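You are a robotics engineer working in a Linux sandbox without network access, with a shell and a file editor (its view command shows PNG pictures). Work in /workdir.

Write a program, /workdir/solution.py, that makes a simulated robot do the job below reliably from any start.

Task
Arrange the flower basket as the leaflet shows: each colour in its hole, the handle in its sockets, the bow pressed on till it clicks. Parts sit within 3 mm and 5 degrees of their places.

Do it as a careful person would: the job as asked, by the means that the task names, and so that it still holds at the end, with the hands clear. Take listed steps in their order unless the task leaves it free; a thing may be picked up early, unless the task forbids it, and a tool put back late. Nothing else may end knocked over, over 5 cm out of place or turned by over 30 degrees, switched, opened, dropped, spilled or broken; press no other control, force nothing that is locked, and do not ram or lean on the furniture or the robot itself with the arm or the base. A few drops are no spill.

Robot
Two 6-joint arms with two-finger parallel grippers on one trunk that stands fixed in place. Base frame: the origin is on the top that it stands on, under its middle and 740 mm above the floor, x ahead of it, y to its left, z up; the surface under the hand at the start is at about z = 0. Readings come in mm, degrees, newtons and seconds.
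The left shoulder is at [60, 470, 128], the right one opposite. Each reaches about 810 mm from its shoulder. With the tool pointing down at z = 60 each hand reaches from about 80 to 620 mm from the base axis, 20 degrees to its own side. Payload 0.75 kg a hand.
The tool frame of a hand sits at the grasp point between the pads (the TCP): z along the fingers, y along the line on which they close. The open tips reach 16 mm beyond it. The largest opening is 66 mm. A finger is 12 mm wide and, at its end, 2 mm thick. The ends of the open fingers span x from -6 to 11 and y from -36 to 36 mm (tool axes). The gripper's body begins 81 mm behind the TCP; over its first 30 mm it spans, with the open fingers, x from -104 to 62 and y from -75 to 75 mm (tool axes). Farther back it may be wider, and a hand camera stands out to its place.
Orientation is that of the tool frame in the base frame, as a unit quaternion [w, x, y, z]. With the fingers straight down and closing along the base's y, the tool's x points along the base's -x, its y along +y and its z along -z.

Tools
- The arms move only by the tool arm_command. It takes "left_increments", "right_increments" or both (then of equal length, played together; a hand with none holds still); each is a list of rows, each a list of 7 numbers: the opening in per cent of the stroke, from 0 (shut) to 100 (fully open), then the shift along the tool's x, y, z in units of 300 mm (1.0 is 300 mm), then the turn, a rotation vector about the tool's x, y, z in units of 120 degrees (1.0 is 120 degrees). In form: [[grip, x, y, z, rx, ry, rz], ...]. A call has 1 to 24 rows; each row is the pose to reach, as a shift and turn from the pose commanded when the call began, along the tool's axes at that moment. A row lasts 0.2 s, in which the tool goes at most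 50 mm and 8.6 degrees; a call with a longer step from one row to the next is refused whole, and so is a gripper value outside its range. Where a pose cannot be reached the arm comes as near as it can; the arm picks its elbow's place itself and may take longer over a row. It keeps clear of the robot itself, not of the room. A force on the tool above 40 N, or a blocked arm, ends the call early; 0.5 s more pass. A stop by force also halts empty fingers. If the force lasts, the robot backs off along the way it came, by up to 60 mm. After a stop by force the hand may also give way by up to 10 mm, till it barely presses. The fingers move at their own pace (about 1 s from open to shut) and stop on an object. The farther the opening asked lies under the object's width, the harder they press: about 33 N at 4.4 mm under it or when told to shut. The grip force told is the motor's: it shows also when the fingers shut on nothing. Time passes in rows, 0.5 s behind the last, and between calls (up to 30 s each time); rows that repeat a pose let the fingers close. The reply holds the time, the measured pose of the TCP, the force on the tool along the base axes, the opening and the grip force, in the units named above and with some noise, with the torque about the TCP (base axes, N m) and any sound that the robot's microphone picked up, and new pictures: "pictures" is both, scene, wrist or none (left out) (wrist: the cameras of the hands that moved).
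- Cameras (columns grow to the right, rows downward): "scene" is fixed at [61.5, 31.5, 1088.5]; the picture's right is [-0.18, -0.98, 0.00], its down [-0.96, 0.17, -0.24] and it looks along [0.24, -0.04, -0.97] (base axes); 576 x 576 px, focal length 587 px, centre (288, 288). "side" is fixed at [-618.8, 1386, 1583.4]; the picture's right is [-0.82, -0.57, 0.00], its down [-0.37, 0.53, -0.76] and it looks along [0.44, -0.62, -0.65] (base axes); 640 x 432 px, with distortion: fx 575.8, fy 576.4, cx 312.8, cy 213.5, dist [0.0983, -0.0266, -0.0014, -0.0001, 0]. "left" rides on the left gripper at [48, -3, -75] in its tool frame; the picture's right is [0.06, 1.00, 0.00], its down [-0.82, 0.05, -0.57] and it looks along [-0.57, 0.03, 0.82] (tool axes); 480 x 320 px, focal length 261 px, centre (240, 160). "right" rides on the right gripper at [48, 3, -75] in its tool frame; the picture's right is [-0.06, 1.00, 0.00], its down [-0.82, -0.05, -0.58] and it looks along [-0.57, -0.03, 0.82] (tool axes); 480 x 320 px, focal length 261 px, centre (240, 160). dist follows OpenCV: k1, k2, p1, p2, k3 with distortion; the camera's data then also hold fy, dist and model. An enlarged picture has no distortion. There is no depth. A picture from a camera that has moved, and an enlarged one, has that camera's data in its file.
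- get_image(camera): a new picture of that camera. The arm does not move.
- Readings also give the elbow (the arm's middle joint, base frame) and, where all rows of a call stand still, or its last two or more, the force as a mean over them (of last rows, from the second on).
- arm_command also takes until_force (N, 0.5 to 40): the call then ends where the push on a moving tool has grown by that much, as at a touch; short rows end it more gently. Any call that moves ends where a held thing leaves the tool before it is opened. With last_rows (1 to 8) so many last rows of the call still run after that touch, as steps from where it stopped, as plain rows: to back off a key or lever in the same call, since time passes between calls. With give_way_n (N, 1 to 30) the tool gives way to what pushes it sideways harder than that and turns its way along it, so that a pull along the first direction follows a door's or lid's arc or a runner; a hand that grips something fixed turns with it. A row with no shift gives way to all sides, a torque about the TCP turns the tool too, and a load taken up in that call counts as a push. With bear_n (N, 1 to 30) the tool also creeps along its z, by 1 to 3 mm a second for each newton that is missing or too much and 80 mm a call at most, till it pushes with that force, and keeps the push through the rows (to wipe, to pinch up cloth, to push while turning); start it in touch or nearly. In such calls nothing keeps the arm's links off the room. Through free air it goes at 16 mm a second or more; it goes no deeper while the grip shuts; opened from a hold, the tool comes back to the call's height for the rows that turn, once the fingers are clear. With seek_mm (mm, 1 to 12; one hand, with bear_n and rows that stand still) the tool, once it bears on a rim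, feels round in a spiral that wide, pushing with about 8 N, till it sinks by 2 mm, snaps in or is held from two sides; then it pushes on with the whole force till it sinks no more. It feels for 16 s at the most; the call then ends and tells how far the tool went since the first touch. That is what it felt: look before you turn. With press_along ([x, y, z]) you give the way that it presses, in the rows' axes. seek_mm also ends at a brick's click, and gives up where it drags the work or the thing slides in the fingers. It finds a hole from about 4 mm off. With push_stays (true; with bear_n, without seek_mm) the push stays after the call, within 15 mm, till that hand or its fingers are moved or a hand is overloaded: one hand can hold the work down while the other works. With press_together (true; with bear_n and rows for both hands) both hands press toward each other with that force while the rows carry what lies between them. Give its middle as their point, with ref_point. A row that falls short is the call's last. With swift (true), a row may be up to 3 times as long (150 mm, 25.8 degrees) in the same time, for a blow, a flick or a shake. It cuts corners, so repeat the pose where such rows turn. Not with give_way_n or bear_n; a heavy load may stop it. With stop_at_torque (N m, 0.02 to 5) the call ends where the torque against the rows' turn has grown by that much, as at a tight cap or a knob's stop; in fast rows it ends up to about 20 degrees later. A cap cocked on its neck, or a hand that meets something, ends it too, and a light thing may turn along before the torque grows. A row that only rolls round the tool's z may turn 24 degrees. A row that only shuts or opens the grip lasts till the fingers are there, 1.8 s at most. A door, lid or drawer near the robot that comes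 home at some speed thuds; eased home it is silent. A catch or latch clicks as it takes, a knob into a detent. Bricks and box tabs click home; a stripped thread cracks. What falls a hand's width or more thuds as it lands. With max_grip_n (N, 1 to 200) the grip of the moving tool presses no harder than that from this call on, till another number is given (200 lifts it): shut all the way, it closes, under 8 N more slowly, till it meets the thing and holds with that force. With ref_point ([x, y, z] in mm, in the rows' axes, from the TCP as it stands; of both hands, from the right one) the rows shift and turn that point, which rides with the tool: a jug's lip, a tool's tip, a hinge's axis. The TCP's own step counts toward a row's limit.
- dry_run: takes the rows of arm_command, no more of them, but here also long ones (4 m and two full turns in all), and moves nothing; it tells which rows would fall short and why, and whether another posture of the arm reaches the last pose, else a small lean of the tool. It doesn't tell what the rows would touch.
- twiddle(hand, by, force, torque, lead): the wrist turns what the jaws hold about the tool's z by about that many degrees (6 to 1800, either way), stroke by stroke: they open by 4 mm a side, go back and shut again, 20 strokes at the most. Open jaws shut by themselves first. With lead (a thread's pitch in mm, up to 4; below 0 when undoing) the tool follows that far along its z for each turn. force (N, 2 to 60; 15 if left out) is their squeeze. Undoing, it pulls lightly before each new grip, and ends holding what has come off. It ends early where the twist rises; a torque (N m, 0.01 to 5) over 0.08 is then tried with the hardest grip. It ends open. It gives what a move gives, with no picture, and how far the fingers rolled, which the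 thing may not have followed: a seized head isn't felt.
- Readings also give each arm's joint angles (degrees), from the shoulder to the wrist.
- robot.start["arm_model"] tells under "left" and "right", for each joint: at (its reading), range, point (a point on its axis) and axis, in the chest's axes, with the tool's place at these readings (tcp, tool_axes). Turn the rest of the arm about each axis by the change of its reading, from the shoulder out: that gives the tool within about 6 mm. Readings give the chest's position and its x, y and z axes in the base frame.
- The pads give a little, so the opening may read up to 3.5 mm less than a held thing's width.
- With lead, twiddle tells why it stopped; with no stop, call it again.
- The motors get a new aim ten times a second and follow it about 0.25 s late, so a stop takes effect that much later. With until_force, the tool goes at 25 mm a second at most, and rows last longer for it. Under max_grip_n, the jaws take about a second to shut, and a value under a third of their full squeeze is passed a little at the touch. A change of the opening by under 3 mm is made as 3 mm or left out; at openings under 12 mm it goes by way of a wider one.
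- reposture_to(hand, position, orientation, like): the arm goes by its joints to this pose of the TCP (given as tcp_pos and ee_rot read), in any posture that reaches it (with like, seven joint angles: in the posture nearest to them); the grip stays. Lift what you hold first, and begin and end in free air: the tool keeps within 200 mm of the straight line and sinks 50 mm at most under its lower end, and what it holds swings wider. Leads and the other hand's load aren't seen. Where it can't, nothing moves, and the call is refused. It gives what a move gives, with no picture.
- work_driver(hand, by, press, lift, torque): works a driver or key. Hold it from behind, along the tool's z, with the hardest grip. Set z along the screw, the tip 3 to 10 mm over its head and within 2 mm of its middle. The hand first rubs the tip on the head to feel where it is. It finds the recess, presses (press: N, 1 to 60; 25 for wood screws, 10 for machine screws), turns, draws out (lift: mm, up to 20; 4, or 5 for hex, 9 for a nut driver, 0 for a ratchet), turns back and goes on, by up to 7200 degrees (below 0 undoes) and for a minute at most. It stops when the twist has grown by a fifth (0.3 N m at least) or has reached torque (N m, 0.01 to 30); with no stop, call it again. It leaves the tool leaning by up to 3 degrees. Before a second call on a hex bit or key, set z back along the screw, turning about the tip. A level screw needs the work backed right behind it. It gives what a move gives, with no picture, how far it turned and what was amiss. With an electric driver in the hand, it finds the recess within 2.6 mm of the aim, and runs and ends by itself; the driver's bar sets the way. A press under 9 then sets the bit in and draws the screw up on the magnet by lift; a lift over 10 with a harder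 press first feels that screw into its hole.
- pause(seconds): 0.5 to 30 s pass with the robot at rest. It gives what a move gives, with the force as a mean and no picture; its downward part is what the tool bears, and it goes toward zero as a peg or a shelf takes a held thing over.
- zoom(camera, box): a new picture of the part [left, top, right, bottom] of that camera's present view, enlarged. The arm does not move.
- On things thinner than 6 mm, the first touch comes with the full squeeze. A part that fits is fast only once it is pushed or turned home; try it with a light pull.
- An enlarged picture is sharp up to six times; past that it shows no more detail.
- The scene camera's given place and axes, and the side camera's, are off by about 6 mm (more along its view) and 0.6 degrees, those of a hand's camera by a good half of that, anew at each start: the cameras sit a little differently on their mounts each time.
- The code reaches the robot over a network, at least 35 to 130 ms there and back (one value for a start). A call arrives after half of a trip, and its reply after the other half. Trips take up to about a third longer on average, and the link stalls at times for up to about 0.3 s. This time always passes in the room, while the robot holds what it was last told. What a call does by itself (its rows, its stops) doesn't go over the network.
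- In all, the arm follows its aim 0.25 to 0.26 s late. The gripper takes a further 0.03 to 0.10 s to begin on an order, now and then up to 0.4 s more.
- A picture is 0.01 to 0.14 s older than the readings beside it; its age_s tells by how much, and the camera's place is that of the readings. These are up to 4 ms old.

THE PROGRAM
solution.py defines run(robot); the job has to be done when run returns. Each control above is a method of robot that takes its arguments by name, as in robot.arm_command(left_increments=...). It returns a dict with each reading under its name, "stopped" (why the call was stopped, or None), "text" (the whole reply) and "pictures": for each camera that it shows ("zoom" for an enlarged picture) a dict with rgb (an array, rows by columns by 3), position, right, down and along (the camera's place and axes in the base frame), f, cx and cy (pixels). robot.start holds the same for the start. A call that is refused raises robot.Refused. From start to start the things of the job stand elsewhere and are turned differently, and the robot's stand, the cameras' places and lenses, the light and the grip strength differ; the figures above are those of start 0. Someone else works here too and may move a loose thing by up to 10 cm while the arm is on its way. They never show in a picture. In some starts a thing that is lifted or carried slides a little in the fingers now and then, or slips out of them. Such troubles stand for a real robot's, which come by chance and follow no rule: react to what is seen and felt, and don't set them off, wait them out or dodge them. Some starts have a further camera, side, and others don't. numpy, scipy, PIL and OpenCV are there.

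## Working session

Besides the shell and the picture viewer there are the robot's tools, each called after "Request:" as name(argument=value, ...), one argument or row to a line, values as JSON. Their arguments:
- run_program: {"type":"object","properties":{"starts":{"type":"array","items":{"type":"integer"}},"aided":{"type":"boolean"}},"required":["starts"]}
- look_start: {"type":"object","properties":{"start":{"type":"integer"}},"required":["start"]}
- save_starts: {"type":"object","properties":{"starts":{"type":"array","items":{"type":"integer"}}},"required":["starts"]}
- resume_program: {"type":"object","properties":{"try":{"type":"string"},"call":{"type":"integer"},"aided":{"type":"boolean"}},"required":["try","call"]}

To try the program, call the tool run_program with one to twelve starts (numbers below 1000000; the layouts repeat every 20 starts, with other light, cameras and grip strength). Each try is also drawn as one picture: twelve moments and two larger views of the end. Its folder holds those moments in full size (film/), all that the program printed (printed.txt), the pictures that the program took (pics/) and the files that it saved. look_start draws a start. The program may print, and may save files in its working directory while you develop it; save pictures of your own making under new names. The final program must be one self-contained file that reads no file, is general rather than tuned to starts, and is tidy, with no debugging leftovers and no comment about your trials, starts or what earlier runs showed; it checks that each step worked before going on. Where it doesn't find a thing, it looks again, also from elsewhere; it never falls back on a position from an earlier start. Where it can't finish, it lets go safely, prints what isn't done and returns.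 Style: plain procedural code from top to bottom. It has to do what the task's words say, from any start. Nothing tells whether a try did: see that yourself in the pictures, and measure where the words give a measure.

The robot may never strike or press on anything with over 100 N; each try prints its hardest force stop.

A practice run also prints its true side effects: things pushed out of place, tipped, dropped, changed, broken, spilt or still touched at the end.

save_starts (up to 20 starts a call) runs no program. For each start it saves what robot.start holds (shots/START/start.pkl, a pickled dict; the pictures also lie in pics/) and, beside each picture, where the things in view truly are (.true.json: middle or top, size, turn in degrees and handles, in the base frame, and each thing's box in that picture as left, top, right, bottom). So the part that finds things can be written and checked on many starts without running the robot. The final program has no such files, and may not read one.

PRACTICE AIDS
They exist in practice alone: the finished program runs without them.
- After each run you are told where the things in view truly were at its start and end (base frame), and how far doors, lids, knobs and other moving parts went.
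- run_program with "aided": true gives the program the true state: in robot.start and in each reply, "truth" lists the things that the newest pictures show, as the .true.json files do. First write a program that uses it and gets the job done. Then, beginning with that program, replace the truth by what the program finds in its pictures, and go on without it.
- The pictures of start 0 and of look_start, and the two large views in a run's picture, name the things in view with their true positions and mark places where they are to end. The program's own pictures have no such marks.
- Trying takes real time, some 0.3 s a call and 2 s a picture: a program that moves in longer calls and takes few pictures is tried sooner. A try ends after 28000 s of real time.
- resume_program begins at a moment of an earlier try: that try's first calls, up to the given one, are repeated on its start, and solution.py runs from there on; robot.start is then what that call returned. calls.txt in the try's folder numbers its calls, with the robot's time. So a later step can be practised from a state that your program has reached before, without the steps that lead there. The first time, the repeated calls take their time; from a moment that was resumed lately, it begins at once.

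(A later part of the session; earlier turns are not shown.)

```bash
cd /workdir && cat src/p6_skills.py
```

```text
# ---------------------------------------------------------------- getting about

def travel(arm, goal):
    """Takes the arm to these joint readings round all obstacles."""
    if ARM[arm]['aim_lost']:
        reset_aim(arm)
    for margin, count in ((16, 25), (15, 50), (9, 80), (4, 120)):
        path = find_path(arm, goal, margin, count)
        if path is not None:
            solids = surroundings(arm)
            note('travel', arm, margin, len(path))
            return sweep(arm, path, lambda q: (gaps_along(arm, q, solids) * [1, 3]).min(1))
        if norm(goal - park_joints(arm)) > 1 and not ARM[OTHER[arm]]['load']:
            park(OTHER[arm])
    raise Trouble('the ' + arm + ' arm found no free way')


def park(arm):
    if abs(ARM[arm]['q'] - park_joints(arm)).max() > 4:
        travel(arm, park_joints(arm))


def watch(arm, name, points, radius, along=None):
    """Takes an empty hand to where its camera sees these points of a thing. True if there is such a place."""
    q = viewpoint(arm, points, obstacles(but=[name]) + arm_solids(OTHER[arm]), radius, along)
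    if q is not None:
        ARM[arm]['opening'] = STROKE
        travel(arm, q)
        look_by_hand(arm)
    return q is not None


# ---------------------------------------------------------------- finding

ORDER = ['block', *HOLES, 'handle', 'bow']


def overview():
    """Pictures of the work top, taken by the hands from high up."""
    pictures = []
    for arm in ARMS:
        for x, y, z, heading, lean in FURTHER_VIEWS:
            q = joints_for(arm, np.array([x, SIDE[arm] * y, z]), pointing(SIDE[arm] * heading, lean))
            if gaps_along(arm, q[None], surroundings(arm)).min() > 18:
                travel(arm, q)
                pictures.append(look_by_hand(arm))
        park(arm)
    return pictures


def relocate(name, p, R):
    """Notes a thing's new pose. What is fitted into the basket goes along with it."""
    p0, R0 = where(name)
    spin = turn(turn_of(R @ R0.T))
    whole = name in ('basket', 'block') and fitted(name)
    for thing in [THING[other] for other in THING if fitted(other)] if whole else [THING[name]]:
        thing.update(p=p + spin @ (thing['p'] - p0), R=spin @ thing['R'])


def sits(name):
    """True if a part that rests is in its place."""
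    if not fitted(ANCHOR[name]):
        return False
    (p, R), (goal, axes) = where(name), goal_of(name)
    note('sits', name, p - goal, turn_of(as_held(name, R, axes) @ axes.T))
    if name == 'bow':
        return STATE['clicked'] and norm(p - goal) < 8
    tilt = angle(R[:, 2], axes[:, 2])
    return norm((p - goal)[:2]) < 4.5 and abs(p - goal)[2] < 2.4 and tilt < (7 if name in HOLES else 2.5)


def find(name, tiles, pictures):
    """Searches the scene camera's pictures and those of the hands for a thing."""
    score, p, R = best_guess(name, tiles + pictures, len(tiles))
    if score < 0.45:
        score, p, R = best_guess(name, tiles + pictures)
    note('find', name, score, p, R is not None and R[:, 2])
    if p is None or score < 0.25 and not confirmed(name, tiles, p, R, False):
        THING.pop(name, None)
    elif name in ('basket', 'block') and fitted(name):
        relocate(name, p, as_held(name, R, THING[name]['R']))
    else:
        THING[name] = {'p': p, 'R': R, 'views': [], 'fitted': name == 'basket'}


def look_round(pictures=None):
    """Checks that all things are where they were, and searches for those that are not."""
    for arm in ARMS:
        park(arm)
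    if 'leaflet' not in THING:
        find('leaflet', [look_closely('scene', [[x, y, 0] for x in (130, 280) for y in (-330, 330)], 0)], [])
    tiles = [look_closely('scene', corners_of([x, y, 10], [150, 185, 0]), 0) for x in (-180, 100) for y in (-335, 0, 335)]
    for name in ['basket'] * (not fitted('block')) + ORDER:
        if not holder(name) and (name not in THING or not confirmed(name, tiles, *where(name))):
            note('missing', name, name in THING)
            pictures = pictures or overview()
            find(name, tiles, pictures)


def refit(name, views, older=()):
    """Fits a resting thing to new pictures and to those that showed it there before."""
    thing = THING[name]
    every = [*views, *older]
    loose = looseness(name)
    score, p, R = climb(name, every, thing['p'][None], thing['R'][None], loose, lambda p, R: likelihood(name, p, R), (1.2, 0.8, 0.5, 0.3))
    p, R, shares, cov = fit_outline(name, every, p, as_held(name, R, thing['R']), 0.6 * loose, (2, 1.5, 1, 0.8, 0.8))
    note('refit', name, 'score', score, 'shares', shares, 'p', p, 'z', R[:, 2], 'moved', p - thing['p'], angle(R[:, 2], thing['R'][:, 2]))
    if shares[:len(views)].max() < 0.45 or score < 0.2:
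        del THING[name]
        raise Trouble('the ' + name + ' is not where it was')
    relocate(name, p, R)
    thing['views'] = every[:4]


def inspect(name):
    """Looks at a resting thing from near by, with the scene camera as a second eye."""
    p, R = where(name)
    points = extent(name, p, R)
    middle = np.array([p, (p + points.mean(0)) / 2 if name == 'handle' else p - 0.5 * STEM.get(name, 0) * R[:, 2]])
    for arm in sorted(ARMS, key=lambda arm: norm(ARM[arm]['base'][0] - p)):
        older = [look_closely('scene', points, 25)]
        if watch(arm, name, middle, norm(points - middle.mean(0)).max()):
            return refit(name, [look_closely(arm, points, 15)], older)
    refit(name, older)


# ---------------------------------------------------------------- picking up

def holder(name):
    return next((arm for arm in ARMS if ARM[arm]['load'] and ARM[arm]['load'][0] == name), None)


def hold(arm, name, p, R):
    """Notes that the arm holds a part, which has this pose now."""
    tool, T = pose(arm)
    ARM[arm]['load'] = (name, (p - tool) @ T, T.T @ R)


def present_grasp(arm):
    state = ARM[arm]
    return grasp(*state['load'][1:], state['width'], min(state['width'] + 10, STROKE), 0)


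def as_held(name, R, like):
    """Of the poses that look the same as R, the one nearest to like."""
    if name in HOLES:
        return swing(like[:, 2], R[:, 2]) @ like
    return R @ about(2, 180.0 * (R[:, 1] @ like[:, 1] < 0))


def pick(name, arm, grip, at):
    """Picks a part up with this grasp."""
    state, thing = ARM[arm], THING[name]
    park(OTHER[arm])
    P, T = tool_for((grip['p'], grip['R']), *at)
    way, rise = way_out(T), lift_of(name, at[1])
    set_opening(arm, grip['opening'])
    travel(arm, joints_for(arm, P + (rise + 8) * way, T))
    line(arm, P + rise * way, T, 4.0)
    look_by_hand(arm)
    refit(name, [look_closely(arm, extent(name, *at), 12)], thing['views'])
    at = thing['p'], as_held(name, levelled(name, thing['R']), at[1])
    P, T = tool_for((grip['p'], grip['R']), *at)
    state['way_back'] = P + rise * way, T
    if rise > 30:
        line(arm, P + 26 * way, T, 6.0)
    home_in(arm, P, T, np.array([[3, 0, 12.0]]), way, 4.0, 0.9)
    set_opening(arm, 0, max_grip_n=10 if name in HOLES else 25)
    note('width', state['width'])
    if not -5 < state['width'] - grip['width'] < 4 or state['width'] < 1.2:
        set_opening(arm, grip['opening'])
        del THING[name]
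        raise Trouble('the fingers missed the ' + name)
    state['held_width'] = state['width']
    hold(arm, name, *at)
    thing['views'] = []
    line(arm, pose(arm)[0] + 0.45 * rise * way, T, 3.0, False)
    line(arm, P + rise * way, T, 8.0)
    state['way_back'] = None
    if name != 'handle':
        check_load(arm, [look_closely(arm, extent(name, *where(name)), 15)])


def check_load(arm, views):
    """Fits what the arm holds to the pictures."""
    name, place, axes = ARM[arm]['load']
    p0, R0 = where(name)
    T = pose(arm)[1]

    def prior(p, R):
        return np.exp(-0.05 * norm((p - p0) @ T / [5, 1.5, 5]) ** 2 - 0.05 * norm(turn_of(R @ R0.T) @ T / [8, 15, 8]) ** 2)

    places = p0 + np.array([[x, 0, z] for x in (-4, 0, 4) for z in (-8, -4, 0, 4)]) @ T.T
    pivoted = crossed(places, turn(np.arange(-24, 25, 1.5)[:, None] * T[:, 1]) @ R0)
    score, p, R = climb(name, views, *pivoted, np.r_[2, 2, 2, np.full(3, 1.5 if name == 'handle' else 4)], prior, (1.5, 1.0, 0.5, 0.3))
    doubt = [3, 0.5, 3, 1.5, 8, 5] if name == 'bow' else [3, 1, 3, 5, 8, 5]
    p, R, shares, _ = fit_outline(name, views, p0, R0, doubt, (2, 1.5, 1, 0.8, 0.8), T, (p, as_held(name, R, R0)))
    hold(arm, name, p, R)
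    note('load', name, 'score', score, 'shares', shares, 'in hand', ARM[arm]['load'][1], 'change', ARM[arm]['load'][1] - place, turn_of(ARM[arm]['load'][2] @ axes.T))
    return shares.max() > 0.45


def let_go(arm, rise):
    """Opens the fingers and draws the hand up."""
    state = ARM[arm]
    name, opening = state['load'][0], present_grasp(arm)['opening']
    THING[name] = dict(zip('pR', where(name)), views=[], fitted=False)
    state['load'] = None
    set_opening(arm, opening)
    tool, T = pose(arm)
    line(arm, tool + 0.4 * rise * way_out(T), T, 4.0)
    line(arm, tool + rise * way_out(T), T, 8.0)
    state['way_back'] = None


def lay_down(arm):
    """Sets the held part down on the board, where it can be picked up well."""
    name = ARM[arm]['load'][0]
    score, p, R = best_rest(arm, name, present_grasp(arm), resting_places(name, fitting_grasps(name)))
    if p is None:
        middles, radii = arm_spheres(arm, ARM[arm]['q'], present_grasp(arm)['opening'], ARM[arm]['load'])
        p, R = free_poses(name, BOARD_Z + where(name)[0][2] - (middles[0, :, 2] - radii).min(), where(name)[1])
        score, p, R = best_rest(arm, name, present_grasp(arm), (p, R, -norm(p - where(name)[0]) / 100))
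    note('lay', name, score, p)
    if p is None:
        raise Trouble('there is no place to lay the ' + name + ' down')
    P, T = tool_for(ARM[arm]['load'][1:], p, R)
    travel(arm, joints_for(arm, P + 28 * Z, T))
    line(arm, P + 10 * Z, T, 6.0)
    home_in(arm, P, T, np.array([[3, 0, 12.0]]), Z, 3.5)
    let_go(arm, 28)
    inspect(name)


def fetch(name):
    """Picks a part up so that it can be fitted. Returns the arm."""
    arm = holder(name)
    if arm and best_pose(arm, name, present_grasp(arm), *goal_of(name), RISE[name], obstacles(but=[name]))[0] > -np.inf and ARM[arm]['ready']:
        return arm
    if arm:
        lay_down(arm)
    for _ in range(3):
        plan = plan_pick(name)
        if plan is None:
            raise Trouble('the hands cannot get at the ' + name)
        score, arm, grip, at, ARM[plan[1]]['ready'] = plan
        note('plan', name, score, arm, grip['p'], grip['R'][:, 2], plan[4])
        pick(name, arm, grip, at)
        if ARM[arm]['ready']:
            return arm
        lay_down(arm)
    raise Trouble('the ' + name + ' could not be taken so that it fits')


# ---------------------------------------------------------------- fitting

DEPTH = dict({name: HOLE_DEPTH for name in HOLES}, block=36 - BLOCK_RISE, handle=PIN, bow=STUD_TOP - STUD_FOOT)
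ENDS = dict({name: np.array([-STEM[name] * Z]) for name in HOLES}, block=np.array([[0, -65, -36.0], [0, 65, -36]]),
            handle=np.array([[0, -SPAN, -LEG - PIN], [0, SPAN, -LEG - PIN]]), bow=np.zeros((1, 3)))


def above(arm, height):
    """The tool's pose that holds its part this high above its place."""
    name = ARM[arm]['load'][0]
    p, R = goal_of(name)
    return tool_for(ARM[arm]['load'][1:], p + height * R[:, 2], as_held(name, R, where(name)[1]))


def miss_of(name):
    """How far the part's ends lie beside and above their places."""
    p, R = where(name)
    goal, axes = goal_of(name)
    return (p + ENDS[name] @ R.T - goal - ENDS[name] @ as_held(name, axes, R).T) @ axes


def close_ups(name, eyes):
    """Enlarged pictures of a part and of where it goes in."""
    goal, axes = goal_of(name)
    mouths = goal + (ENDS[name] + DEPTH[name] * Z) @ axes.T
    views = [look_closely(eye, np.vstack([extent(name, *where(name)), mouths]), 16) for eye in eyes]
    if name == 'handle':
        views += [look_closely(eye, [mouth - 5 * Z, mouth + 45 * Z], 22) for eye in eyes[1:] for mouth in mouths]
    return views


def measure(arm, eyes):
    """Measures the held part against the part that takes it. Returns its miss."""
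    name = ARM[arm]['load'][0]
    anchor = ANCHOR[name]
    views = close_ups(name, eyes)
    doubt = [1.5, 1, 1, 0.3, 0.5, 0.3] if anchor == 'handle' else [0.4, 0.4, 0.2 * (anchor == 'block') + 0.01, 0.01, 0.01, 0.3]
    p, R, shares, _ = fit_outline(anchor, views, *where(anchor), doubt)
    note('anchor', anchor, shares, p - where(anchor)[0], turn_of(R @ where(anchor)[1].T))
    if shares.max() < 0.4:
        raise Trouble('the ' + anchor + ' is not where it was')
    relocate(anchor, p, R)
    anchored = [on_anchor(cam, anchor) for cam in views]
    note('shifts', *[(a['p'] - b['p']).round(1) for a, b in zip(anchored, views)], np.array([a['doubt'] for a in anchored]))
    if not check_load(arm, anchored):
        ARM[arm]['ready'] = False
        raise Trouble('the ' + name + ' is not seen in the fingers')
    note('miss', miss_of(name).ravel())
    return miss_of(name)


def lower(arm, height, step, within=None):
    name, place, axes = ARM[arm]['load']
    home_in(arm, *above(arm, height), place + ENDS[name] @ axes.T, Z, step, within)


def lead_in(arm):
    """Carries the held part to its place, lines it up by sight and lowers its ends in. Returns the cameras that watch it."""
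    state = ARM[arm]
    name, depth = state['load'][0], DEPTH[state['load'][0]]
    score, p, R = best_pose(arm, name, present_grasp(arm), *goal_of(name), RISE[name], obstacles(but=[name]))
    note('bring', name, score)
    state['clicked'] = False
    if score == -np.inf:
        raise Trouble('the ' + name + ' cannot be fitted as it is held')
    travel(arm, joints_for(arm, *tool_for(state['load'][1:], p + RISE[name] * Z, R)))
    look_by_hand(arm)
    state['way_back'] = pose(arm)
    line(arm, *above(arm, RISE[name] - 9), 4.0)
    goal, axes = goal_of(name)
    mouths = goal + (ENDS[name] + depth * Z) @ axes.T
    points = np.vstack([mouths + Z, mouths + 10 * Z])
    if name in ('handle', 'bow'):
        points = np.vstack([points, goal + np.array([[0, 0.8, 0], [0, -0.8, 0]]) @ axes.T * (SPAN if name == 'handle' else 25) + 11 * Z])
    watched = watch(OTHER[arm], name, points, norm(points - points.mean(0)).max() + 20, unit(pose(arm)[1][:, 1] * [1, 1, 0]))
    eyes = ['scene'] + [arm] * (name != 'handle') + [OTHER[arm]] * watched
    checkpoint(name + '_over')
    for attempt in range(6):
        measure(arm, eyes)
        if rate(arm, name, present_grasp(arm), goal[None], as_held(name, axes, where(name)[1])[None], depth, obstacles(but=[name]))[0] == -np.inf:
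            state['ready'] = state['ready'] and attempt == 0
            raise Trouble('the ' + name + ' has shifted in the fingers')
        if name == 'handle':
            line(arm, *above(arm, RISE[name] - 12), 2.0)
            measure(arm, eyes)
        lower(arm, depth + 4, 2.5, 0.9)
        if norm(measure(arm, eyes)[:, :2]).max() < (2.2 if name == 'handle' else 1.8):
            for _ in range(2):
                lower(arm, depth - 7, 2.0)
                sunk = depth - measure(arm, eyes)[:, 2].max()
                if sunk > 3.5 or state['clicked']:
                    return eyes
                if sunk < 1.5:
                    break
        line(arm, *above(arm, RISE[name] - 4), 3.0, False)
        line(arm, *above(arm, RISE[name] - 10), 3.0)
    raise Trouble('the ' + name + ' did not go in')


def click_on(arm):
    """Presses the bow on till it clicks: in the grip or, if it slides there, with the shut fingertips."""
    state = ARM[arm]
    set_opening(arm, 0, max_grip_n=200)
    press(arm, state['load'][1], 9.0)
    let_go(arm, 30)
    if not state['clicked']:
        set_opening(arm, 0)
        state['way_back'] = tool, T = pose(arm)
        tips = np.array([3, 0, 16.5])
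        home_in(arm, goal_of('bow')[0] + 22 * Z - T @ tips, T, tips[None], Z, 4.0, 1.2)
        home_in(arm, goal_of('bow')[0] + 17 * Z - T @ tips, T, tips[None], Z, 3.0)
        press(arm, tips, 10.0)
        line(arm, tool, T, 6.0)
        state['way_back'] = None
        set_opening(arm, 30)
    STATE['clicked'] = state['clicked']


def put_in(arm):
    """Fits the held part and checks how it sits."""
    name = ARM[arm]['load'][0]
    eyes = lead_in(arm)
    checkpoint(name + '_in')
    lower(arm, 2.0 if name in (*HOLES, 'bow') else -1.0, 3.5)
    note('down', miss_of(name).ravel(), ARM[arm]['force'])
    click_on(arm) if name == 'bow' else let_go(arm, 40)
    refit(name, [on_anchor(cam, ANCHOR[name]) for cam in close_ups(name, eyes)])
    if not accept(name):
        raise Trouble('the ' + name + ' does not sit in its place')


def accept(name):
    """Notes a part as fitted if it sits in its place."""
    if sits(name):
        goal, axes = goal_of(name)
        p, R = (goal, axes) if name in HOLES else where(name)
        THING[name].update(p=p, R=as_held(name, R, axes), fitted=True)
    return fitted(name)


def recover():
    """Draws the hands back into free air."""
    for arm in ARMS:
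        way_back, ARM[arm]['way_back'] = ARM[arm]['way_back'], None
        if way_back:
            tool, T = pose(arm)
            line(arm, tool + max(way_back[0][2] - tool[2], 0) * way_out(T), T, 4.0, False)


def arrange():
    """Fits all parts in the leaflet's order, each with a few tries."""
    troubles = dict.fromkeys(ORDER, 0)
    while True:
        try:
            recover()
            look_round()
            if not undone():
                return
            name = undone()[0]
            checkpoint(name)
            for thing in ['basket', name] if name == 'block' else [name]:
                if thing not in THING:
                    raise Trouble('the ' + thing + ' was not found')
                if not holder(name):
                    inspect(thing)
            if holder(name) or not accept(name):
                put_in(fetch(name))
        except (Trouble, STATE['robot'].Refused) as trouble:
            note('TROUBLE', trouble)
            name = (undone() or ORDER)[0]
            troubles[name] += 1
            if troubles[name] > 5:
                raise


def undone():
    return [name for name in ORDER if not fitted(name)]


def withdraw():
    """Sets down whatever the hands still hold, and takes them out of the way."""
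    for arm in ARMS:
        for step in (recover, lambda: ARM[arm]['load'] and lay_down(arm), lambda: 'pole' in STATE and park(arm)):
            try:
                step()
            except (Trouble, STATE['robot'].Refused) as trouble:
                print('While withdrawing:', trouble)
```

```bash
cd /workdir && cat src/p4_seeing.py; cat t11.py; cat dv.py
```

```text
# ---------------------------------------------------------------- seeing the parts

# Each colour as a direction in the plane of tints, its spread in degrees and its least strength.
COLOURS = {'red': (-21, 6, 0.6), 'yellow': (21, 4, 0.6), 'blue': (163, 11, 0.25), 'pink': (-50, 12, 0.09),
           'purple': (-114, 11, 0.2), 'green': (73, 10, 0.25), 'orange': (8, 4, 0.9), 'stem': (73, 10, 0.22),
           'block': (108, 11, 0.17), 'liner': (39, 9, 0.25), 'handle': (12, 7, 0.22), 'bow': (-32, 7, 0.4)}


def colour_image(cam, colour):
    """The picture, with a fourth channel that tells how much each pixel is of this colour."""
    images = cam.setdefault('images', {})
    if colour not in images:
        smooth = cv2.GaussianBlur(cam['rgb'].astype(np.float32), (0, 0), 0.8)
        tint = tints(smooth) - STATE['neutral'][cam['name']]
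        light = smooth.max(-1)
        if colour == 'white':
            share = np.exp(-(tint[..., 0] / 0.17) ** 2 - (tint[..., 1] / 0.07) ** 2) * np.clip(light / 60 - 1, 0, 1)
        else:
            hue, spread, least = COLOURS[colour]
            along, across = np.moveaxis(tint @ about(2, hue)[:2, :2], -1, 0)
            width = np.hypot(0.045, along * np.radians(spread))
            share = np.exp(-(across / width) ** 4 / 16) * np.clip(2 * along / least - 1, 0, 1) * np.clip(light / 14 - 1, 0, 1)
        images[colour] = np.dstack([smooth + 0.5, 255 * share * (finger_mask(cam) == 0)]).astype(np.uint8)
    return images[colour]


def colours_at(cam, colour, uv):
    return sample(colour_image(cam, colour), uv) * np.float32([1, 1, 1, 1 / 255])


def silhouette(points, eye):
    """Where outline points appear from the eye, their outward normals, and which of them count."""
    points = np.asarray(points)
    sight = unit(points[:, :3] - eye[..., None, :])
    across = np.cross(points[:, 3:6], sight)
    normals = unit(across)
    facing, crease = (normals * points[:, 7:]).sum(-1), norm(points[:, 7:]) > 1.0001
    normals *= np.where(crease & (facing < 0), -1, 1)[..., None]
    counts = np.where(crease, abs(facing) >= 1, facing >= 0.6 * norm(np.cross(sight, points[:, 7:])))
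    return points[:, :3] + points[:, 6:7] * normals, normals, counts & (norm(across) > 0.12)


def edge_strength(inside, just_inside, just_outside, outside):
    return inside[..., 3] * (1 - 0.7 * outside[..., 3]) * norm(just_inside[..., :3] - just_outside[..., :3])


def behind_head(points, eye):
    sight = unit(eye[..., None, :] - points)
    return norm(points + sight * np.maximum(-(points * sight).sum(-1, keepdims=True), 0)) < 10.5


def match(name, views, p, R, width=2.0, parts=2):
    """How well the pictures show the thing, or the first parts of its outline, at each of these poses: from 0 to 1."""
    if len(p) > 3000:
        return np.r_[match(name, views, p[:3000], R[:3000], width, parts), match(name, views, p[3000:], R[3000:], width, parts)]
    scores = []
    for colour, _, points in SHAPE[name]['outline'][:parts]:
        found, sought = np.zeros(len(p)), np.zeros(len(p))
        for cam in views:
            some = in_picture(cam, project(cam, p), -60) | (name not in HOLES and len(views) < 4)
            if not some.any():
                continue
            eyes = np.einsum('nij,ni->nj', R[some], cam['p'] - p[some])
            P, N, counts = silhouette(points, eyes)
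            uv = project(cam, p[some, None] + np.stack([P - width * N, P + width * N]) @ np.swapaxes(R[some], 1, 2))
            inside, outside = colours_at(cam, colour, uv)
            counts &= in_picture(cam, uv[0]) & (sample(finger_mask(cam), uv[0]) == 0)
            if colour == 'stem':
                sunk = (R[some, 2, 2:] > 0.95) & (p[some, 2:] + P[..., 2] < 38 + 25 * (abs(p[some, 1:2]) < 100))
                counts &= ~behind_head(P, eyes) & ~sunk
            found[some] += (np.minimum(edge_strength(inside, inside, outside, outside) / 30, 1) * counts).sum(1)
            sought[some] += counts.sum(1)
        scores.append(found / (sought + 0.3 * min(len(points), 50)) + 0.02)
    return scores[0] ** 0.65 * scores[-1] ** 0.35


def edge_offsets(cam, colour, P, N, reach):
    """How far along its normal each outline point finds an edge of this colour, and how surely."""
    pixel = np.median(norm(P - cam['p'])) / cam['f']
    step = max(pixel / 2, reach / 16)
    near, far = max(1, round(1.2 * pixel / step)), max(2, round(max(2.2 * pixel, 0.7) / step))
    count = int(np.ceil(max(reach, 1.5 * pixel) / step)) + 1
    offsets = np.arange(-count - far, count + far + 1) * step
    profile = colours_at(cam, colour, project(cam, P[:, None] + offsets[:, None] * N[:, None]))
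    parts = [profile[:, far + k:len(offsets) - far + k] for k in (-far, -near, near, far)]
    offsets = offsets[far:-far]
    strength = edge_strength(*parts)
    contrast = norm(parts[1][..., :3] - parts[2][..., :3])
    peaks = (contrast[:, 1:-1] >= contrast[:, :-2]) & (contrast[:, 1:-1] >= contrast[:, 2:])
    best = 1 + (strength[:, 1:-1] * peaks * np.exp(-(offsets[1:-1] / (count * step)) ** 2)).argmax(1)
    each = np.arange(len(P))
    a, b, c = contrast[each, best - 1], contrast[each, best], contrast[each, best + 1]
    shift = np.clip((c - a) / np.maximum(2 * (2 * b - a - c), 1e-3), -0.5, 0.5)
    return offsets[best] + shift * step, np.minimum(strength[each, best] / 10, 1) * peaks[each, best - 1], pixel


def unhidden(name, cam, p, R):
    """The outline's parts, with only the points that this camera can see."""
    solids = obstacles(but=[name]) + [solid for arm in ARMS if arm != cam['name'] for solid in arm_solids(arm, cam['arms'][arm])]
    if name == 'basket':
        solids += placed(SHAPE[name]['solids'][:-1], p, R)
    if name == 'handle':
        solids += [(middle, axes, half, radius - 1.2) for middle, axes, half, radius in placed(SHAPE[name]['solids'], p, R)]
    parts = []
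    for colour, rough, points in SHAPE[name]['outline']:
        P, _, counts = silhouette(points, (cam['p'] - p) @ R)
        if colour == 'stem':
            counts &= ~behind_head(P, (cam['p'] - p) @ R)
        P = p + P @ R.T
        uv = project(cam, P)
        seen = counts & in_picture(cam, uv, 3) & (sample(finger_mask(cam), uv) == 0)
        seen[seen] = in_sight(cam['p'], P[seen], solids) > 0
        parts.append((colour, rough, np.asarray(points)[seen]))
    return parts


def fit_outline(name, views, p, R, doubt, reaches=(3, 2, 1.2, 0.8, 0.8), axes=np.eye(3), start=None):
    """Fits a thing, thought to be at this pose give or take doubt (mm, degrees), to its edges in the views.

    In each view the outline may be a little swollen or shrunk, and the camera a little out of place.
    Returns the pose, the share of its outline that each view confirms, and the pose's covariance.
    """
    both = np.kron(np.eye(2), axes)
    prior = both @ np.diag(1 / np.r_[doubt[:3], np.radians(doubt[3:])] ** 2) @ both.T
    p0, R0 = p, R
    p, R = start or (p, R)
    outlines = [unhidden(name, cam, p, R) for cam in views]
    swell = np.zeros((len(views), 2))
    for reach in reaches:
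        H, g, shares = prior.copy(), prior @ np.r_[p0 - p, np.radians(turn_of(R0 @ R.T))], []
        for i, cam in enumerate(views):
            M, found = np.zeros((7, 7)), []
            for k, (colour, rough, points) in enumerate(outlines[i]):
                if len(points):
                    P, N, _ = silhouette(points, (cam['p'] - p) @ R)
                    P, N = P @ R.T, N @ R.T
                    offset, sure, pixel = edge_offsets(cam, colour, p + P + swell[i, k] * N, N, reach + 1.5 * rough)
                    error = np.hypot(0.4 * pixel, rough)
                    weight = sure / (1 + (offset / (1.5 * error + 0.7 * max(reach - 0.8, 0.2))) ** 2) ** 2 / (1.5 * error) ** 2
                    rows = np.column_stack([N, np.cross(P, N), offset + swell[i, k], np.ones(len(P))])
                    S = rows.T * weight @ rows
                    swell[i, k] = np.clip(S[7, 6] / (S[7, 7] + 1 / 0.3 ** 2), -0.7, 0.7)
                    M += S[:7, :7] - np.outer(S[7, :7], S[7, :7]) / (S[7, 7] + 1 / 0.3 ** 2)
                    found += list(sure * (abs(offset) < 2 * error + 0.4))
            M -= M[:, :3] @ np.linalg.solve(M[:3, :3] + np.eye(3) / cam.get('doubt', 0.4) ** 2, M[:3])
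            H, g = H + M[:6, :6], g + M[:6, 6]
            shares.append(np.sum(found) / max(len(found), 12))
        step = np.linalg.solve(H, g)
        p, R = p + step[:3], turn(np.degrees(step[3:])) @ R
    return p, R, np.array(shares), np.linalg.inv(H)


def floor_height(p):
    return BOARD_Z * np.all(abs(p[..., :2]) < BOARD_HALF, -1)


def spots_of(cam, colour, height, size):
    """Places, this high above the floor, round which the picture shows a patch of the colour."""
    xs, ys = np.arange(-380, 300, 3.0), np.arange(-540, 540, 3.0)
    P = np.stack([*np.meshgrid(xs, ys, indexing='ij'), np.zeros((len(xs), len(ys)))], -1)
    P[..., 2] = floor_height(P) + height
    uv = project(cam, P)
    share = colours_at(cam, colour, uv)[..., 3] * in_picture(cam, uv)
    kernel = disk(size / 3).astype(np.float32)
    share = cv2.filter2D(share.astype(np.float32), -1, kernel / kernel.sum())
    P = P[(share > 0.35) & (share > 0.85 * cv2.dilate(share, disk(9)))]
    return P[clearance(P[:, None], 0.0, placed(SHAPE['leaflet']['solids'], *where('leaflet')), 5.0) > 0] if 'leaflet' in THING else P


def leading(scores, p, count, apart, each):
    """The best few of each of the best groups of places."""
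    scores, chosen = scores.copy(), []
    for _ in range(count):
        if len(scores) and scores.max() > 0.1:
            alike = np.nonzero(norm(p - p[scores.argmax()]) < apart)[0]
            chosen += list(alike[np.argsort(-scores[alike])[:each]])
            scores[alike] = 0
    return np.array(chosen, int)


def crossed(places, turns):
    return np.repeat(places, len(turns), 0), np.tile(turns, (len(places), 1, 1))


def fitted(name):
    return name in THING and THING[name]['fitted']


def hole_mouths():
    block = [THING['block']['p'] + THING['block']['R'] @ [x, y, 0] for x, y in HOLES.values() if fitted('block')]
    return np.array(RACK_HOLES + block)


def likelihood(name, p, R):
    """How likely a loose thing is to rest in each of these poses."""
    if name not in HOLES:
        return np.ones(len(p))
    tips = p - STEM[name] * R[..., 2]
    in_hole = (norm((tips + HOLE_DEPTH * R[..., 2])[:, None] - hole_mouths()).min(1) < 4) & (R[:, 2, 2] > 0.99)
    stems = p[:, None] - np.array([0.4, 0.6, 0.8, 0.97])[:, None] * STEM[name] * R[:, None, :, 2]
    solids = FLOOR + obstacles(but=[name])
    head, stem = clearance(p[:, None], 11.0, solids, 8.0), clearance(stems, 2.5, solids, 8.0)
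    lying = np.exp(-((p[:, 2] - floor_height(p) - 11) / 3) ** 2 - ((tips[:, 2] - floor_height(tips) - 2.5) / 3.5) ** 2)
    leaning = np.exp(-(head / np.where(head < 0, 7, 12)) ** 2 - (stem / np.where(stem < 0, 7, 12)) ** 2)
    return np.where(in_hole, 1.0, 0.3 + 0.45 * leaning + 0.25 * lying * (np.minimum(head, stem) > -4))


def flower_guesses(name, views, first):
    """Poses in the holes, and with the head wherever the pictures show a ball of its colour."""
    heads = [np.zeros((0, 3))]
    for cam in views[:first]:
        spots = spots_of(cam, name, 11, 13)
        spots = spots[leading(match(name, [cam], *crossed(spots, np.eye(3)[None]), 2.5, 1), spots, 12 if name == 'white' else 4, 8, 2)]
        sight = (cam['p'] - spots) / (cam['p'] - spots)[:, 2:]
        heads += [spots + rise * sight for rise in range(0, 130, 6)]
    heads = np.vstack(heads)
    scores = match(name, views, *crossed(heads, np.eye(3)[None]), 2.5, 1) * (1 + 0.15 * (heads[:, 2] < 19))
    ways = np.array(ball([0, 0, 0], 0, 900))[:, 3:6]
    lying = crossed(heads[leading(scores, heads, 8 if name == 'white' else 5, 9, 1)], tool_axes(ways, [0.6, 0.64, 0.48]))
    standing = crossed(hole_mouths() + (STEM[name] - HOLE_DEPTH) * Z, np.eye(3)[None])
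    return np.vstack([lying[0], standing[0]]), np.vstack([lying[1], standing[1]])


def guesses(name, views, first):
    """Poses in which a thing may be. The first of the views suggest them."""
    if name in HOLES:
        return flower_guesses(name, views, first)
    if name == 'leaflet':
        places = np.array([[x, y, 0.0] for x in range(140, 240, 3) for y in range(-180, 181, 4)])
        return crossed(places, about(2, np.arange(-6, 6.1, 1.5)))
    if name == 'handle':
        R = about(1, np.arange(-9, 9.1, 0.5))
        return STAND + LEG * R[..., 2], R
    colour, height, size = {'block': ('block', 36, 44), 'basket': ('liner', LINER_Z - BOARD_Z, 56), 'bow': ('bow', 8, 7)}[name]
    if name == 'block' and fitted(name):
        height += LINER_Z - BOARD_Z - BLOCK_RISE + 1
    found = []
    for cam in views[:first]:
        spots = spots_of(cam, colour, height, size) - 8 * Z * (name == 'bow')
        p, R = crossed(spots[::len(spots) // 800 + 1], about(2, np.arange(-90, 90, 4.0)))
        best = leading(match(name, [cam], p, R), p, 4, 15, 8)
        found.append((p[best], R[best]))
    return np.vstack([p for p, _ in found]), np.vstack([R for _, R in found])


def looseness(name):
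    """How far, in millimetres and degrees, a thing that rests may lie from a guess."""
    kinds = {'leaflet': [3, 3, 0.1, 0.1, 0.1, 1], 'handle': [3, 1, 1, 0.5, 1.5, 0.5], 'basket': [3, 3, 0.1, 0.1, 0.1, 2],
             'block': [3, 3, 0.7, 1, 1, 3], 'bow': [3, 3, 2, 6, 6, 5]}
    return np.array(kinds.get(name, [2.5, 2.5, 2, 6, 6, 6]))


def climb(name, views, p, R, loose, prior, spreads=(0.8, 0.6, 0.4, 0.25)):
    """Betters the best of these poses by random steps. Returns the best score and its pose."""
    random = np.random.default_rng(0)
    scores = match(name, views, p, R, 2.5) * prior(p, R)
    for spread in spreads:
        top = np.repeat(np.r_[np.argsort(-scores)[:5], leading(scores, p, 4, 12, 1)], 50)
        jitter = random.normal(0, spread, (len(top), 6)) * loose * (np.arange(len(top)) % 50 > 0)[:, None]
        p, R = p[top] + jitter[:, :3], turn(jitter[:, 3:]) @ R[top]
        scores = match(name, views, p, R, 1.4 + min(spread, 1.1)) * prior(p, R)
    k = scores.argmax()
    return scores[k], p[k], R[k]


def best_guess(name, views, first=None):
    """How well the pictures show a loose thing at best, and at which pose."""
    p, R = guesses(name, views, first)
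    known = [where(name)] if name in THING else []
    for place, axes in known + ([goal_of(name)] if fitted(ANCHOR.get(name)) else []):
        p, R = np.vstack([p, place]), np.vstack([R, axes[None]])
    if not len(p):
        return 0.0, None, None
    return climb(name, views, p, R, looseness(name), lambda p, R: likelihood(name, p, R))


def confirmed(name, views, p, R, if_hidden=True):
    """True if the pictures show the thing at this pose."""
    views = [cam for cam in views if sum(len(points) for _, _, points in unhidden(name, cam, p, R)) >= 15]
    return fit_outline(name, views, p, R, [1, 1, 0.5, 0.5, 0.5, 0.5], (1.5, 1, 1))[2].max() > 0.6 if views else if_hidden


def on_anchor(cam, name):
    """The camera, shifted across its view till the thing stands where it is known to be."""
    p, R = where(name)
    seen, _, share, spread = fit_outline(name, [dict(cam, doubt=0.05)], p, R, [0.5, 0.5, 0.1, 0.01, 0.01, 0.01], (1.3, 1, 0.8, 0.8), cam['R'])
    if share[0] < 0.6 or norm(p - seen) > 1.5:
        return dict(cam, doubt=0.6)
    moved = dict(cam, p=cam['p'] + p - seen, doubt=np.clip(1.5 * np.sqrt(np.trace(spread[:3, :3])), 0.2, 0.6))
    return dict(moved, tool=(cam['tool'][0] + p - seen, cam['tool'][1])) if 'tool' in cam else moved


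def extent(name, p, R):
    """Points that span a thing."""
    spheres = as_spheres(SHAPE[name]['solids'])
    points = p + np.vstack([spheres[:, :3] + spheres[:, 3:] * way for way in (X, Y, Z, -X, -Y, -Z)]) @ R.T
    return points[ConvexHull(points).vertices]


from dv import *
import sys
for s in map(int,sys.argv[1:]):
    restore(None,'runs/'+base_run(s)+'ck_cal.pkl'); set_truth(s); out=[]; t0=time.time()
    for a in ARMS:
        if len(ARM[a]['views'])<9: ARM[a]['error']*=0
    for name in ORDER:
        txt=name[:3]+':'
        for k in range(3):
            plan=plan_pick(name)
            if not plan: txt+='NONE'; break
            sc,arm,g,at,ready=plan
            pitch=np.degrees(np.arctan2(-g['R'][0,2],-g['R'][2,2]))
            txt+='%s%d%s(%.0f)'%(arm[0],round(pitch),('' if abs(g['R'][1,2])<.01 else 'k') if g['width']>10 else 'c' if g['width']>6 else 's',sc)
            if ready: break
            _,p,R=best_rest(arm,name,g,resting_places(name,fitting_grasps(name)))
            txt+='>'; THING[name].update(p=p,R=R)
        if name in HOLES and STEM[name]<70 or 'NONE' in txt or '>' in txt or name in('handle','bow'): out.append(txt)
        p,R=goal_of(name); THING[name].update(p=p,R=R,fitted=True)
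    print(s,'%.0fs'%(time.time()-t0),' '.join(out),flush=True)
from lib import *
import glob, json
from PIL import Image
def loadcam(f):
    c=pickle.load(open(f,'rb')); c['rgb']=np.ascontiguousarray(cv2.imdecode(c['rgb'],1)[...,::-1]); return c
def cam_of(run,n): return loadcam(glob.glob(f'/workdir/runs/{run}*/cams/%04d.pkl'%n)[0])
def cams(run): return [loadcam(f) for f in sorted(glob.glob(f'/workdir/runs/{run}*/cams/*.pkl'))]
def ck(run,name): restore(None,glob.glob(f'/workdir/runs/{run}*/ck_{name}.pkl')[0][9:])
def scaled(c,s):
    return dict(c,rgb=cv2.resize(c['rgb'],None,fx=s,fy=s,interpolation=cv2.INTER_CUBIC if s>1 else cv2.INTER_AREA),f=c['f']*s,c=(c['c']+.5)*s-.5)
def dots(c,P,col=(255,0,0),r=2):
    for u in np.reshape(project(c,P),(-1,2)):
        if abs(u).max()<5000: cv2.circle(c['rgb'],(int(u[0]*16),int(u[1]*16)),int(r*16),col,-1,cv2.LINE_AA,4)
    return c
def poly(c,P,col=(255,0,0),closed=False):
    cv2.polylines(c['rgb'],[np.clip(project(c,P)*16,-1e6,1e6).astype(np.int32)],closed,col,1,cv2.LINE_AA,4); return c
def label(im,t):
    cv2.putText(im,str(t),(3,14),0,.5,(0,0,0),3);cv2.putText(im,str(t),(3,14),0,.5,(255,255,0),1); return im
def sheet(ims,cols=3,out='/workdir/pics/a.png',w=None):
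    ims=[label(i['rgb'].copy(),'%s %s'%(i.get('id',''),i.get('tag',''))) if isinstance(i,dict) else i for i in ims]
    if w: ims=[cv2.resize(i,(w,int(i.shape[0]*w/i.shape[1])),interpolation=cv2.INTER_AREA) for i in ims]
    w=max(i.shape[1] for i in ims); rows=[]
    for k in range(0,len(ims),cols):
        h=max(i.shape[0] for i in ims[k:k+cols]); R=np.zeros((h,w*cols,3),np.uint8)
        for j,i in enumerate(ims[k:k+cols]): R[:i.shape[0],j*w:j*w+i.shape[1]]=i
        rows.append(R)
    Image.fromarray(np.vstack(rows)).save(out)
def rect(c,o,u,v,ur,vr,s=4,grid=10):
    U,V=np.meshgrid(np.arange(ur[0],ur[1],1/s),np.arange(vr[0],vr[1],1/s))
    P=o+U[...,None]*u+V[...,None]*v
    uv=project(c,P).astype(np.float32)
    im=cv2.remap(c['rgb'],uv,None,cv2.INTER_CUBIC)
    if grid:
        ov=im.copy()
        for a in range(int(np.ceil(ur[0]/grid))*grid,int(ur[1]),grid):
            x=int(round((a-ur[0])*s)); cv2.line(ov,(x,0),(x,im.shape[0]),(255,0,0) if a==0 else (0,200,255),1)
            if a%(2*grid)==0: cv2.putText(im,str(a),(x+1,10),0,.35,(255,0,255),1); cv2.putText(ov,str(a),(x+1,10),0,.35,(255,0,255),1)
        for a in range(int(np.ceil(vr[0]/grid))*grid,int(vr[1]),grid):
            y=int(round((a-vr[0])*s)); cv2.line(ov,(0,y),(im.shape[1],y),(255,0,0) if a==0 else (0,200,255),1)
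            if a%(2*grid)==0: cv2.putText(im,str(a),(0,y-1),0,.35,(255,0,255),1); cv2.putText(ov,str(a),(0,y-1),0,.35,(255,0,255),1)
        im=cv2.addWeighted(im,.6,ov,.4,0)
    return im
def base_run(s): return '012_start%d/'%s if s in (1,4,5,10,17) else ('010' if s<10 else '011')+'_start%d/'%s
def load_start(s):
    STATE.clear(); r=base_run(s); restore(None,'runs/'+r+'ck_cal.pkl')
    cs=[loadcam(f) for f in sorted(glob.glob('/workdir/runs/'+r+'cams/*.pkl'))]
    out=[]
    for c in cs:
        if c['name']=='scene': out.append(dict(c,p=STATE['scene']['p'],R=STATE['scene']['R']))
        elif c['f']<300: out.append(dict(c,**{k:v for k,v in hand_camera(c['name'],c['q']).items() if k in('p','R','tool')}))
    return out
def truth_of(s):
    T={}
    for f in glob.glob(f'/workdir/shots/{s}/pics/*.true.json'):
        for t in json.load(open(f))['things']: T[t['name']]=t
    o=np.array(T['grey parts board']['centre'])*[1,1,0]
    out={}
    for n,t in T.items():
        k=n.split()[0] if 'bunch' in n else n.split()[-1]
        out[k]=dict(c=np.array(t['centre'])-o,yaw=t['yaw'],tilt=t['tilt'],L=t['size'][2])
        if 'bunch' in n:
            a=np.radians(t['yaw']-90); b=np.radians(t['tilt']); up=np.array([np.sin(b)*np.cos(a),np.sin(b)*np.sin(a),np.cos(b)])
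            if (s,k) in ((1,'red'),(7,'pink'),(14,'pink')): up[:2]*=-1
            if (s,k)==(15,'pink'): up=unit([.6,.02,-.8])
            if (s,k)==(15,'yellow'): up=unit([.52,-.1,-.85])
            out[k].update(up=up,head=out[k]['c']+up*(t['size'][2]/2-12.5))
    return out
def load_scene(s):
    cs=load_start(s)
    for c in cs: c['arms']={a:park_joints(a) for a in ARMS}
    THING.clear()
    if 'neutral' in STATE and 'grey' not in STATE: return cs
    STATE['neutral']={'scene':tints(STATE['grey'])+[.08,.02]}
    for a in ARMS:
        B=[]
        for c in cs:
            if c['name']==a:
                uv,w=grid_points(c,0); B.append(sample(cv2.medianBlur(c['rgb'],9),uv[sample(finger_mask(c),uv)==0]) if len(uv) else np.zeros((0,3)))
        STATE['neutral'][a]=np.median(tints(np.vstack(B)),0)+[.08,.02]
    THING.clear()
    return cs
def draw(c,name,p,R,col=(255,0,255),r=1):
    for colour,_,pts in SHAPE[name]['outline']:
        P,N,ok=silhouette(pts,(c['p']-p)@R); dots(c,p+P[ok]@R.T,col,r)
    return c
def crop(c,p,half,size=200):
    uv=project(c,p); h=half*c['f']/norm(c['p']-p); s=size/2/h
    M=np.array([[s,0,size/2-s*uv[0]],[0,s,size/2-s*uv[1]]])
    return dict(c,rgb=cv2.warpAffine(c['rgb'],M,(size,size),flags=cv2.INTER_CUBIC),f=c['f']*s,c=(c['c']-uv)*s+size/2,images={})
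def set_truth(s):
    T=truth_of(s); THING.clear()
    for a in ARMS: ARM[a]['q']=park_joints(a); ARM[a]['width']=66
    for n in HOLES: THING[n]={'p':T[n]['head'],'R':tool_axes(T[n]['up'],[.1,.9,0])}
    Rz=lambda t:about(2,t['yaw']-90.)
    THING['block']={'p':T['block']['c']+18*Z,'R':Rz(T['block'])}
    THING['bow']={'p':T['bow']['c']-(8-2*(T['bow']['tilt']>5))*Z,'R':Rz(T['bow'])}
    THING['basket']={'p':LINER_Z*Z,'R':np.eye(3)}
    THING['handle']={'p':STAND+LEG*Z,'R':np.eye(3)}
    l=T.get('leaflet'); THING['leaflet']={'p':(l['c']-[95,0,0])*[1,1,0],'R':about(2,l['yaw']+90.)} if l else {'p':np.array([175.,0,0]),'R':np.eye(3)}
    for n in THING: THING[n].update(fitted=n=='basket',views=[])
    return T
ORDER=['block',*HOLES,'handle','bow']
def show(run,first=0,last=9999,cols=4,w=400,zoomed=False,ids=None):
    ims=[]
    for f in sorted(glob.glob(f'/workdir/runs/{run}*/cams/*.pkl')):
        n=int(f[-8:-4])
        if (n in ids) if ids else first<=n<=last:
            c=loadcam(f)
            if zoomed and c['f']<300: continue
            g=f.replace('/cams/','/fits/')
            if os.path.exists(g):
                for name,p,R,cp in pickle.load(open(g,'rb')): draw(dict(c,p=cp),name,p,R,r=1.0)
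            ims.append(c)
    sheet(ims,cols,w=w)
def moves(run):
    out=[]
    with open(glob.glob(f'/workdir/runs/{run}*/moves.pkl')[0],'rb') as f:
        while True:
            try: out.append(pickle.load(f))
            except EOFError: return out
```

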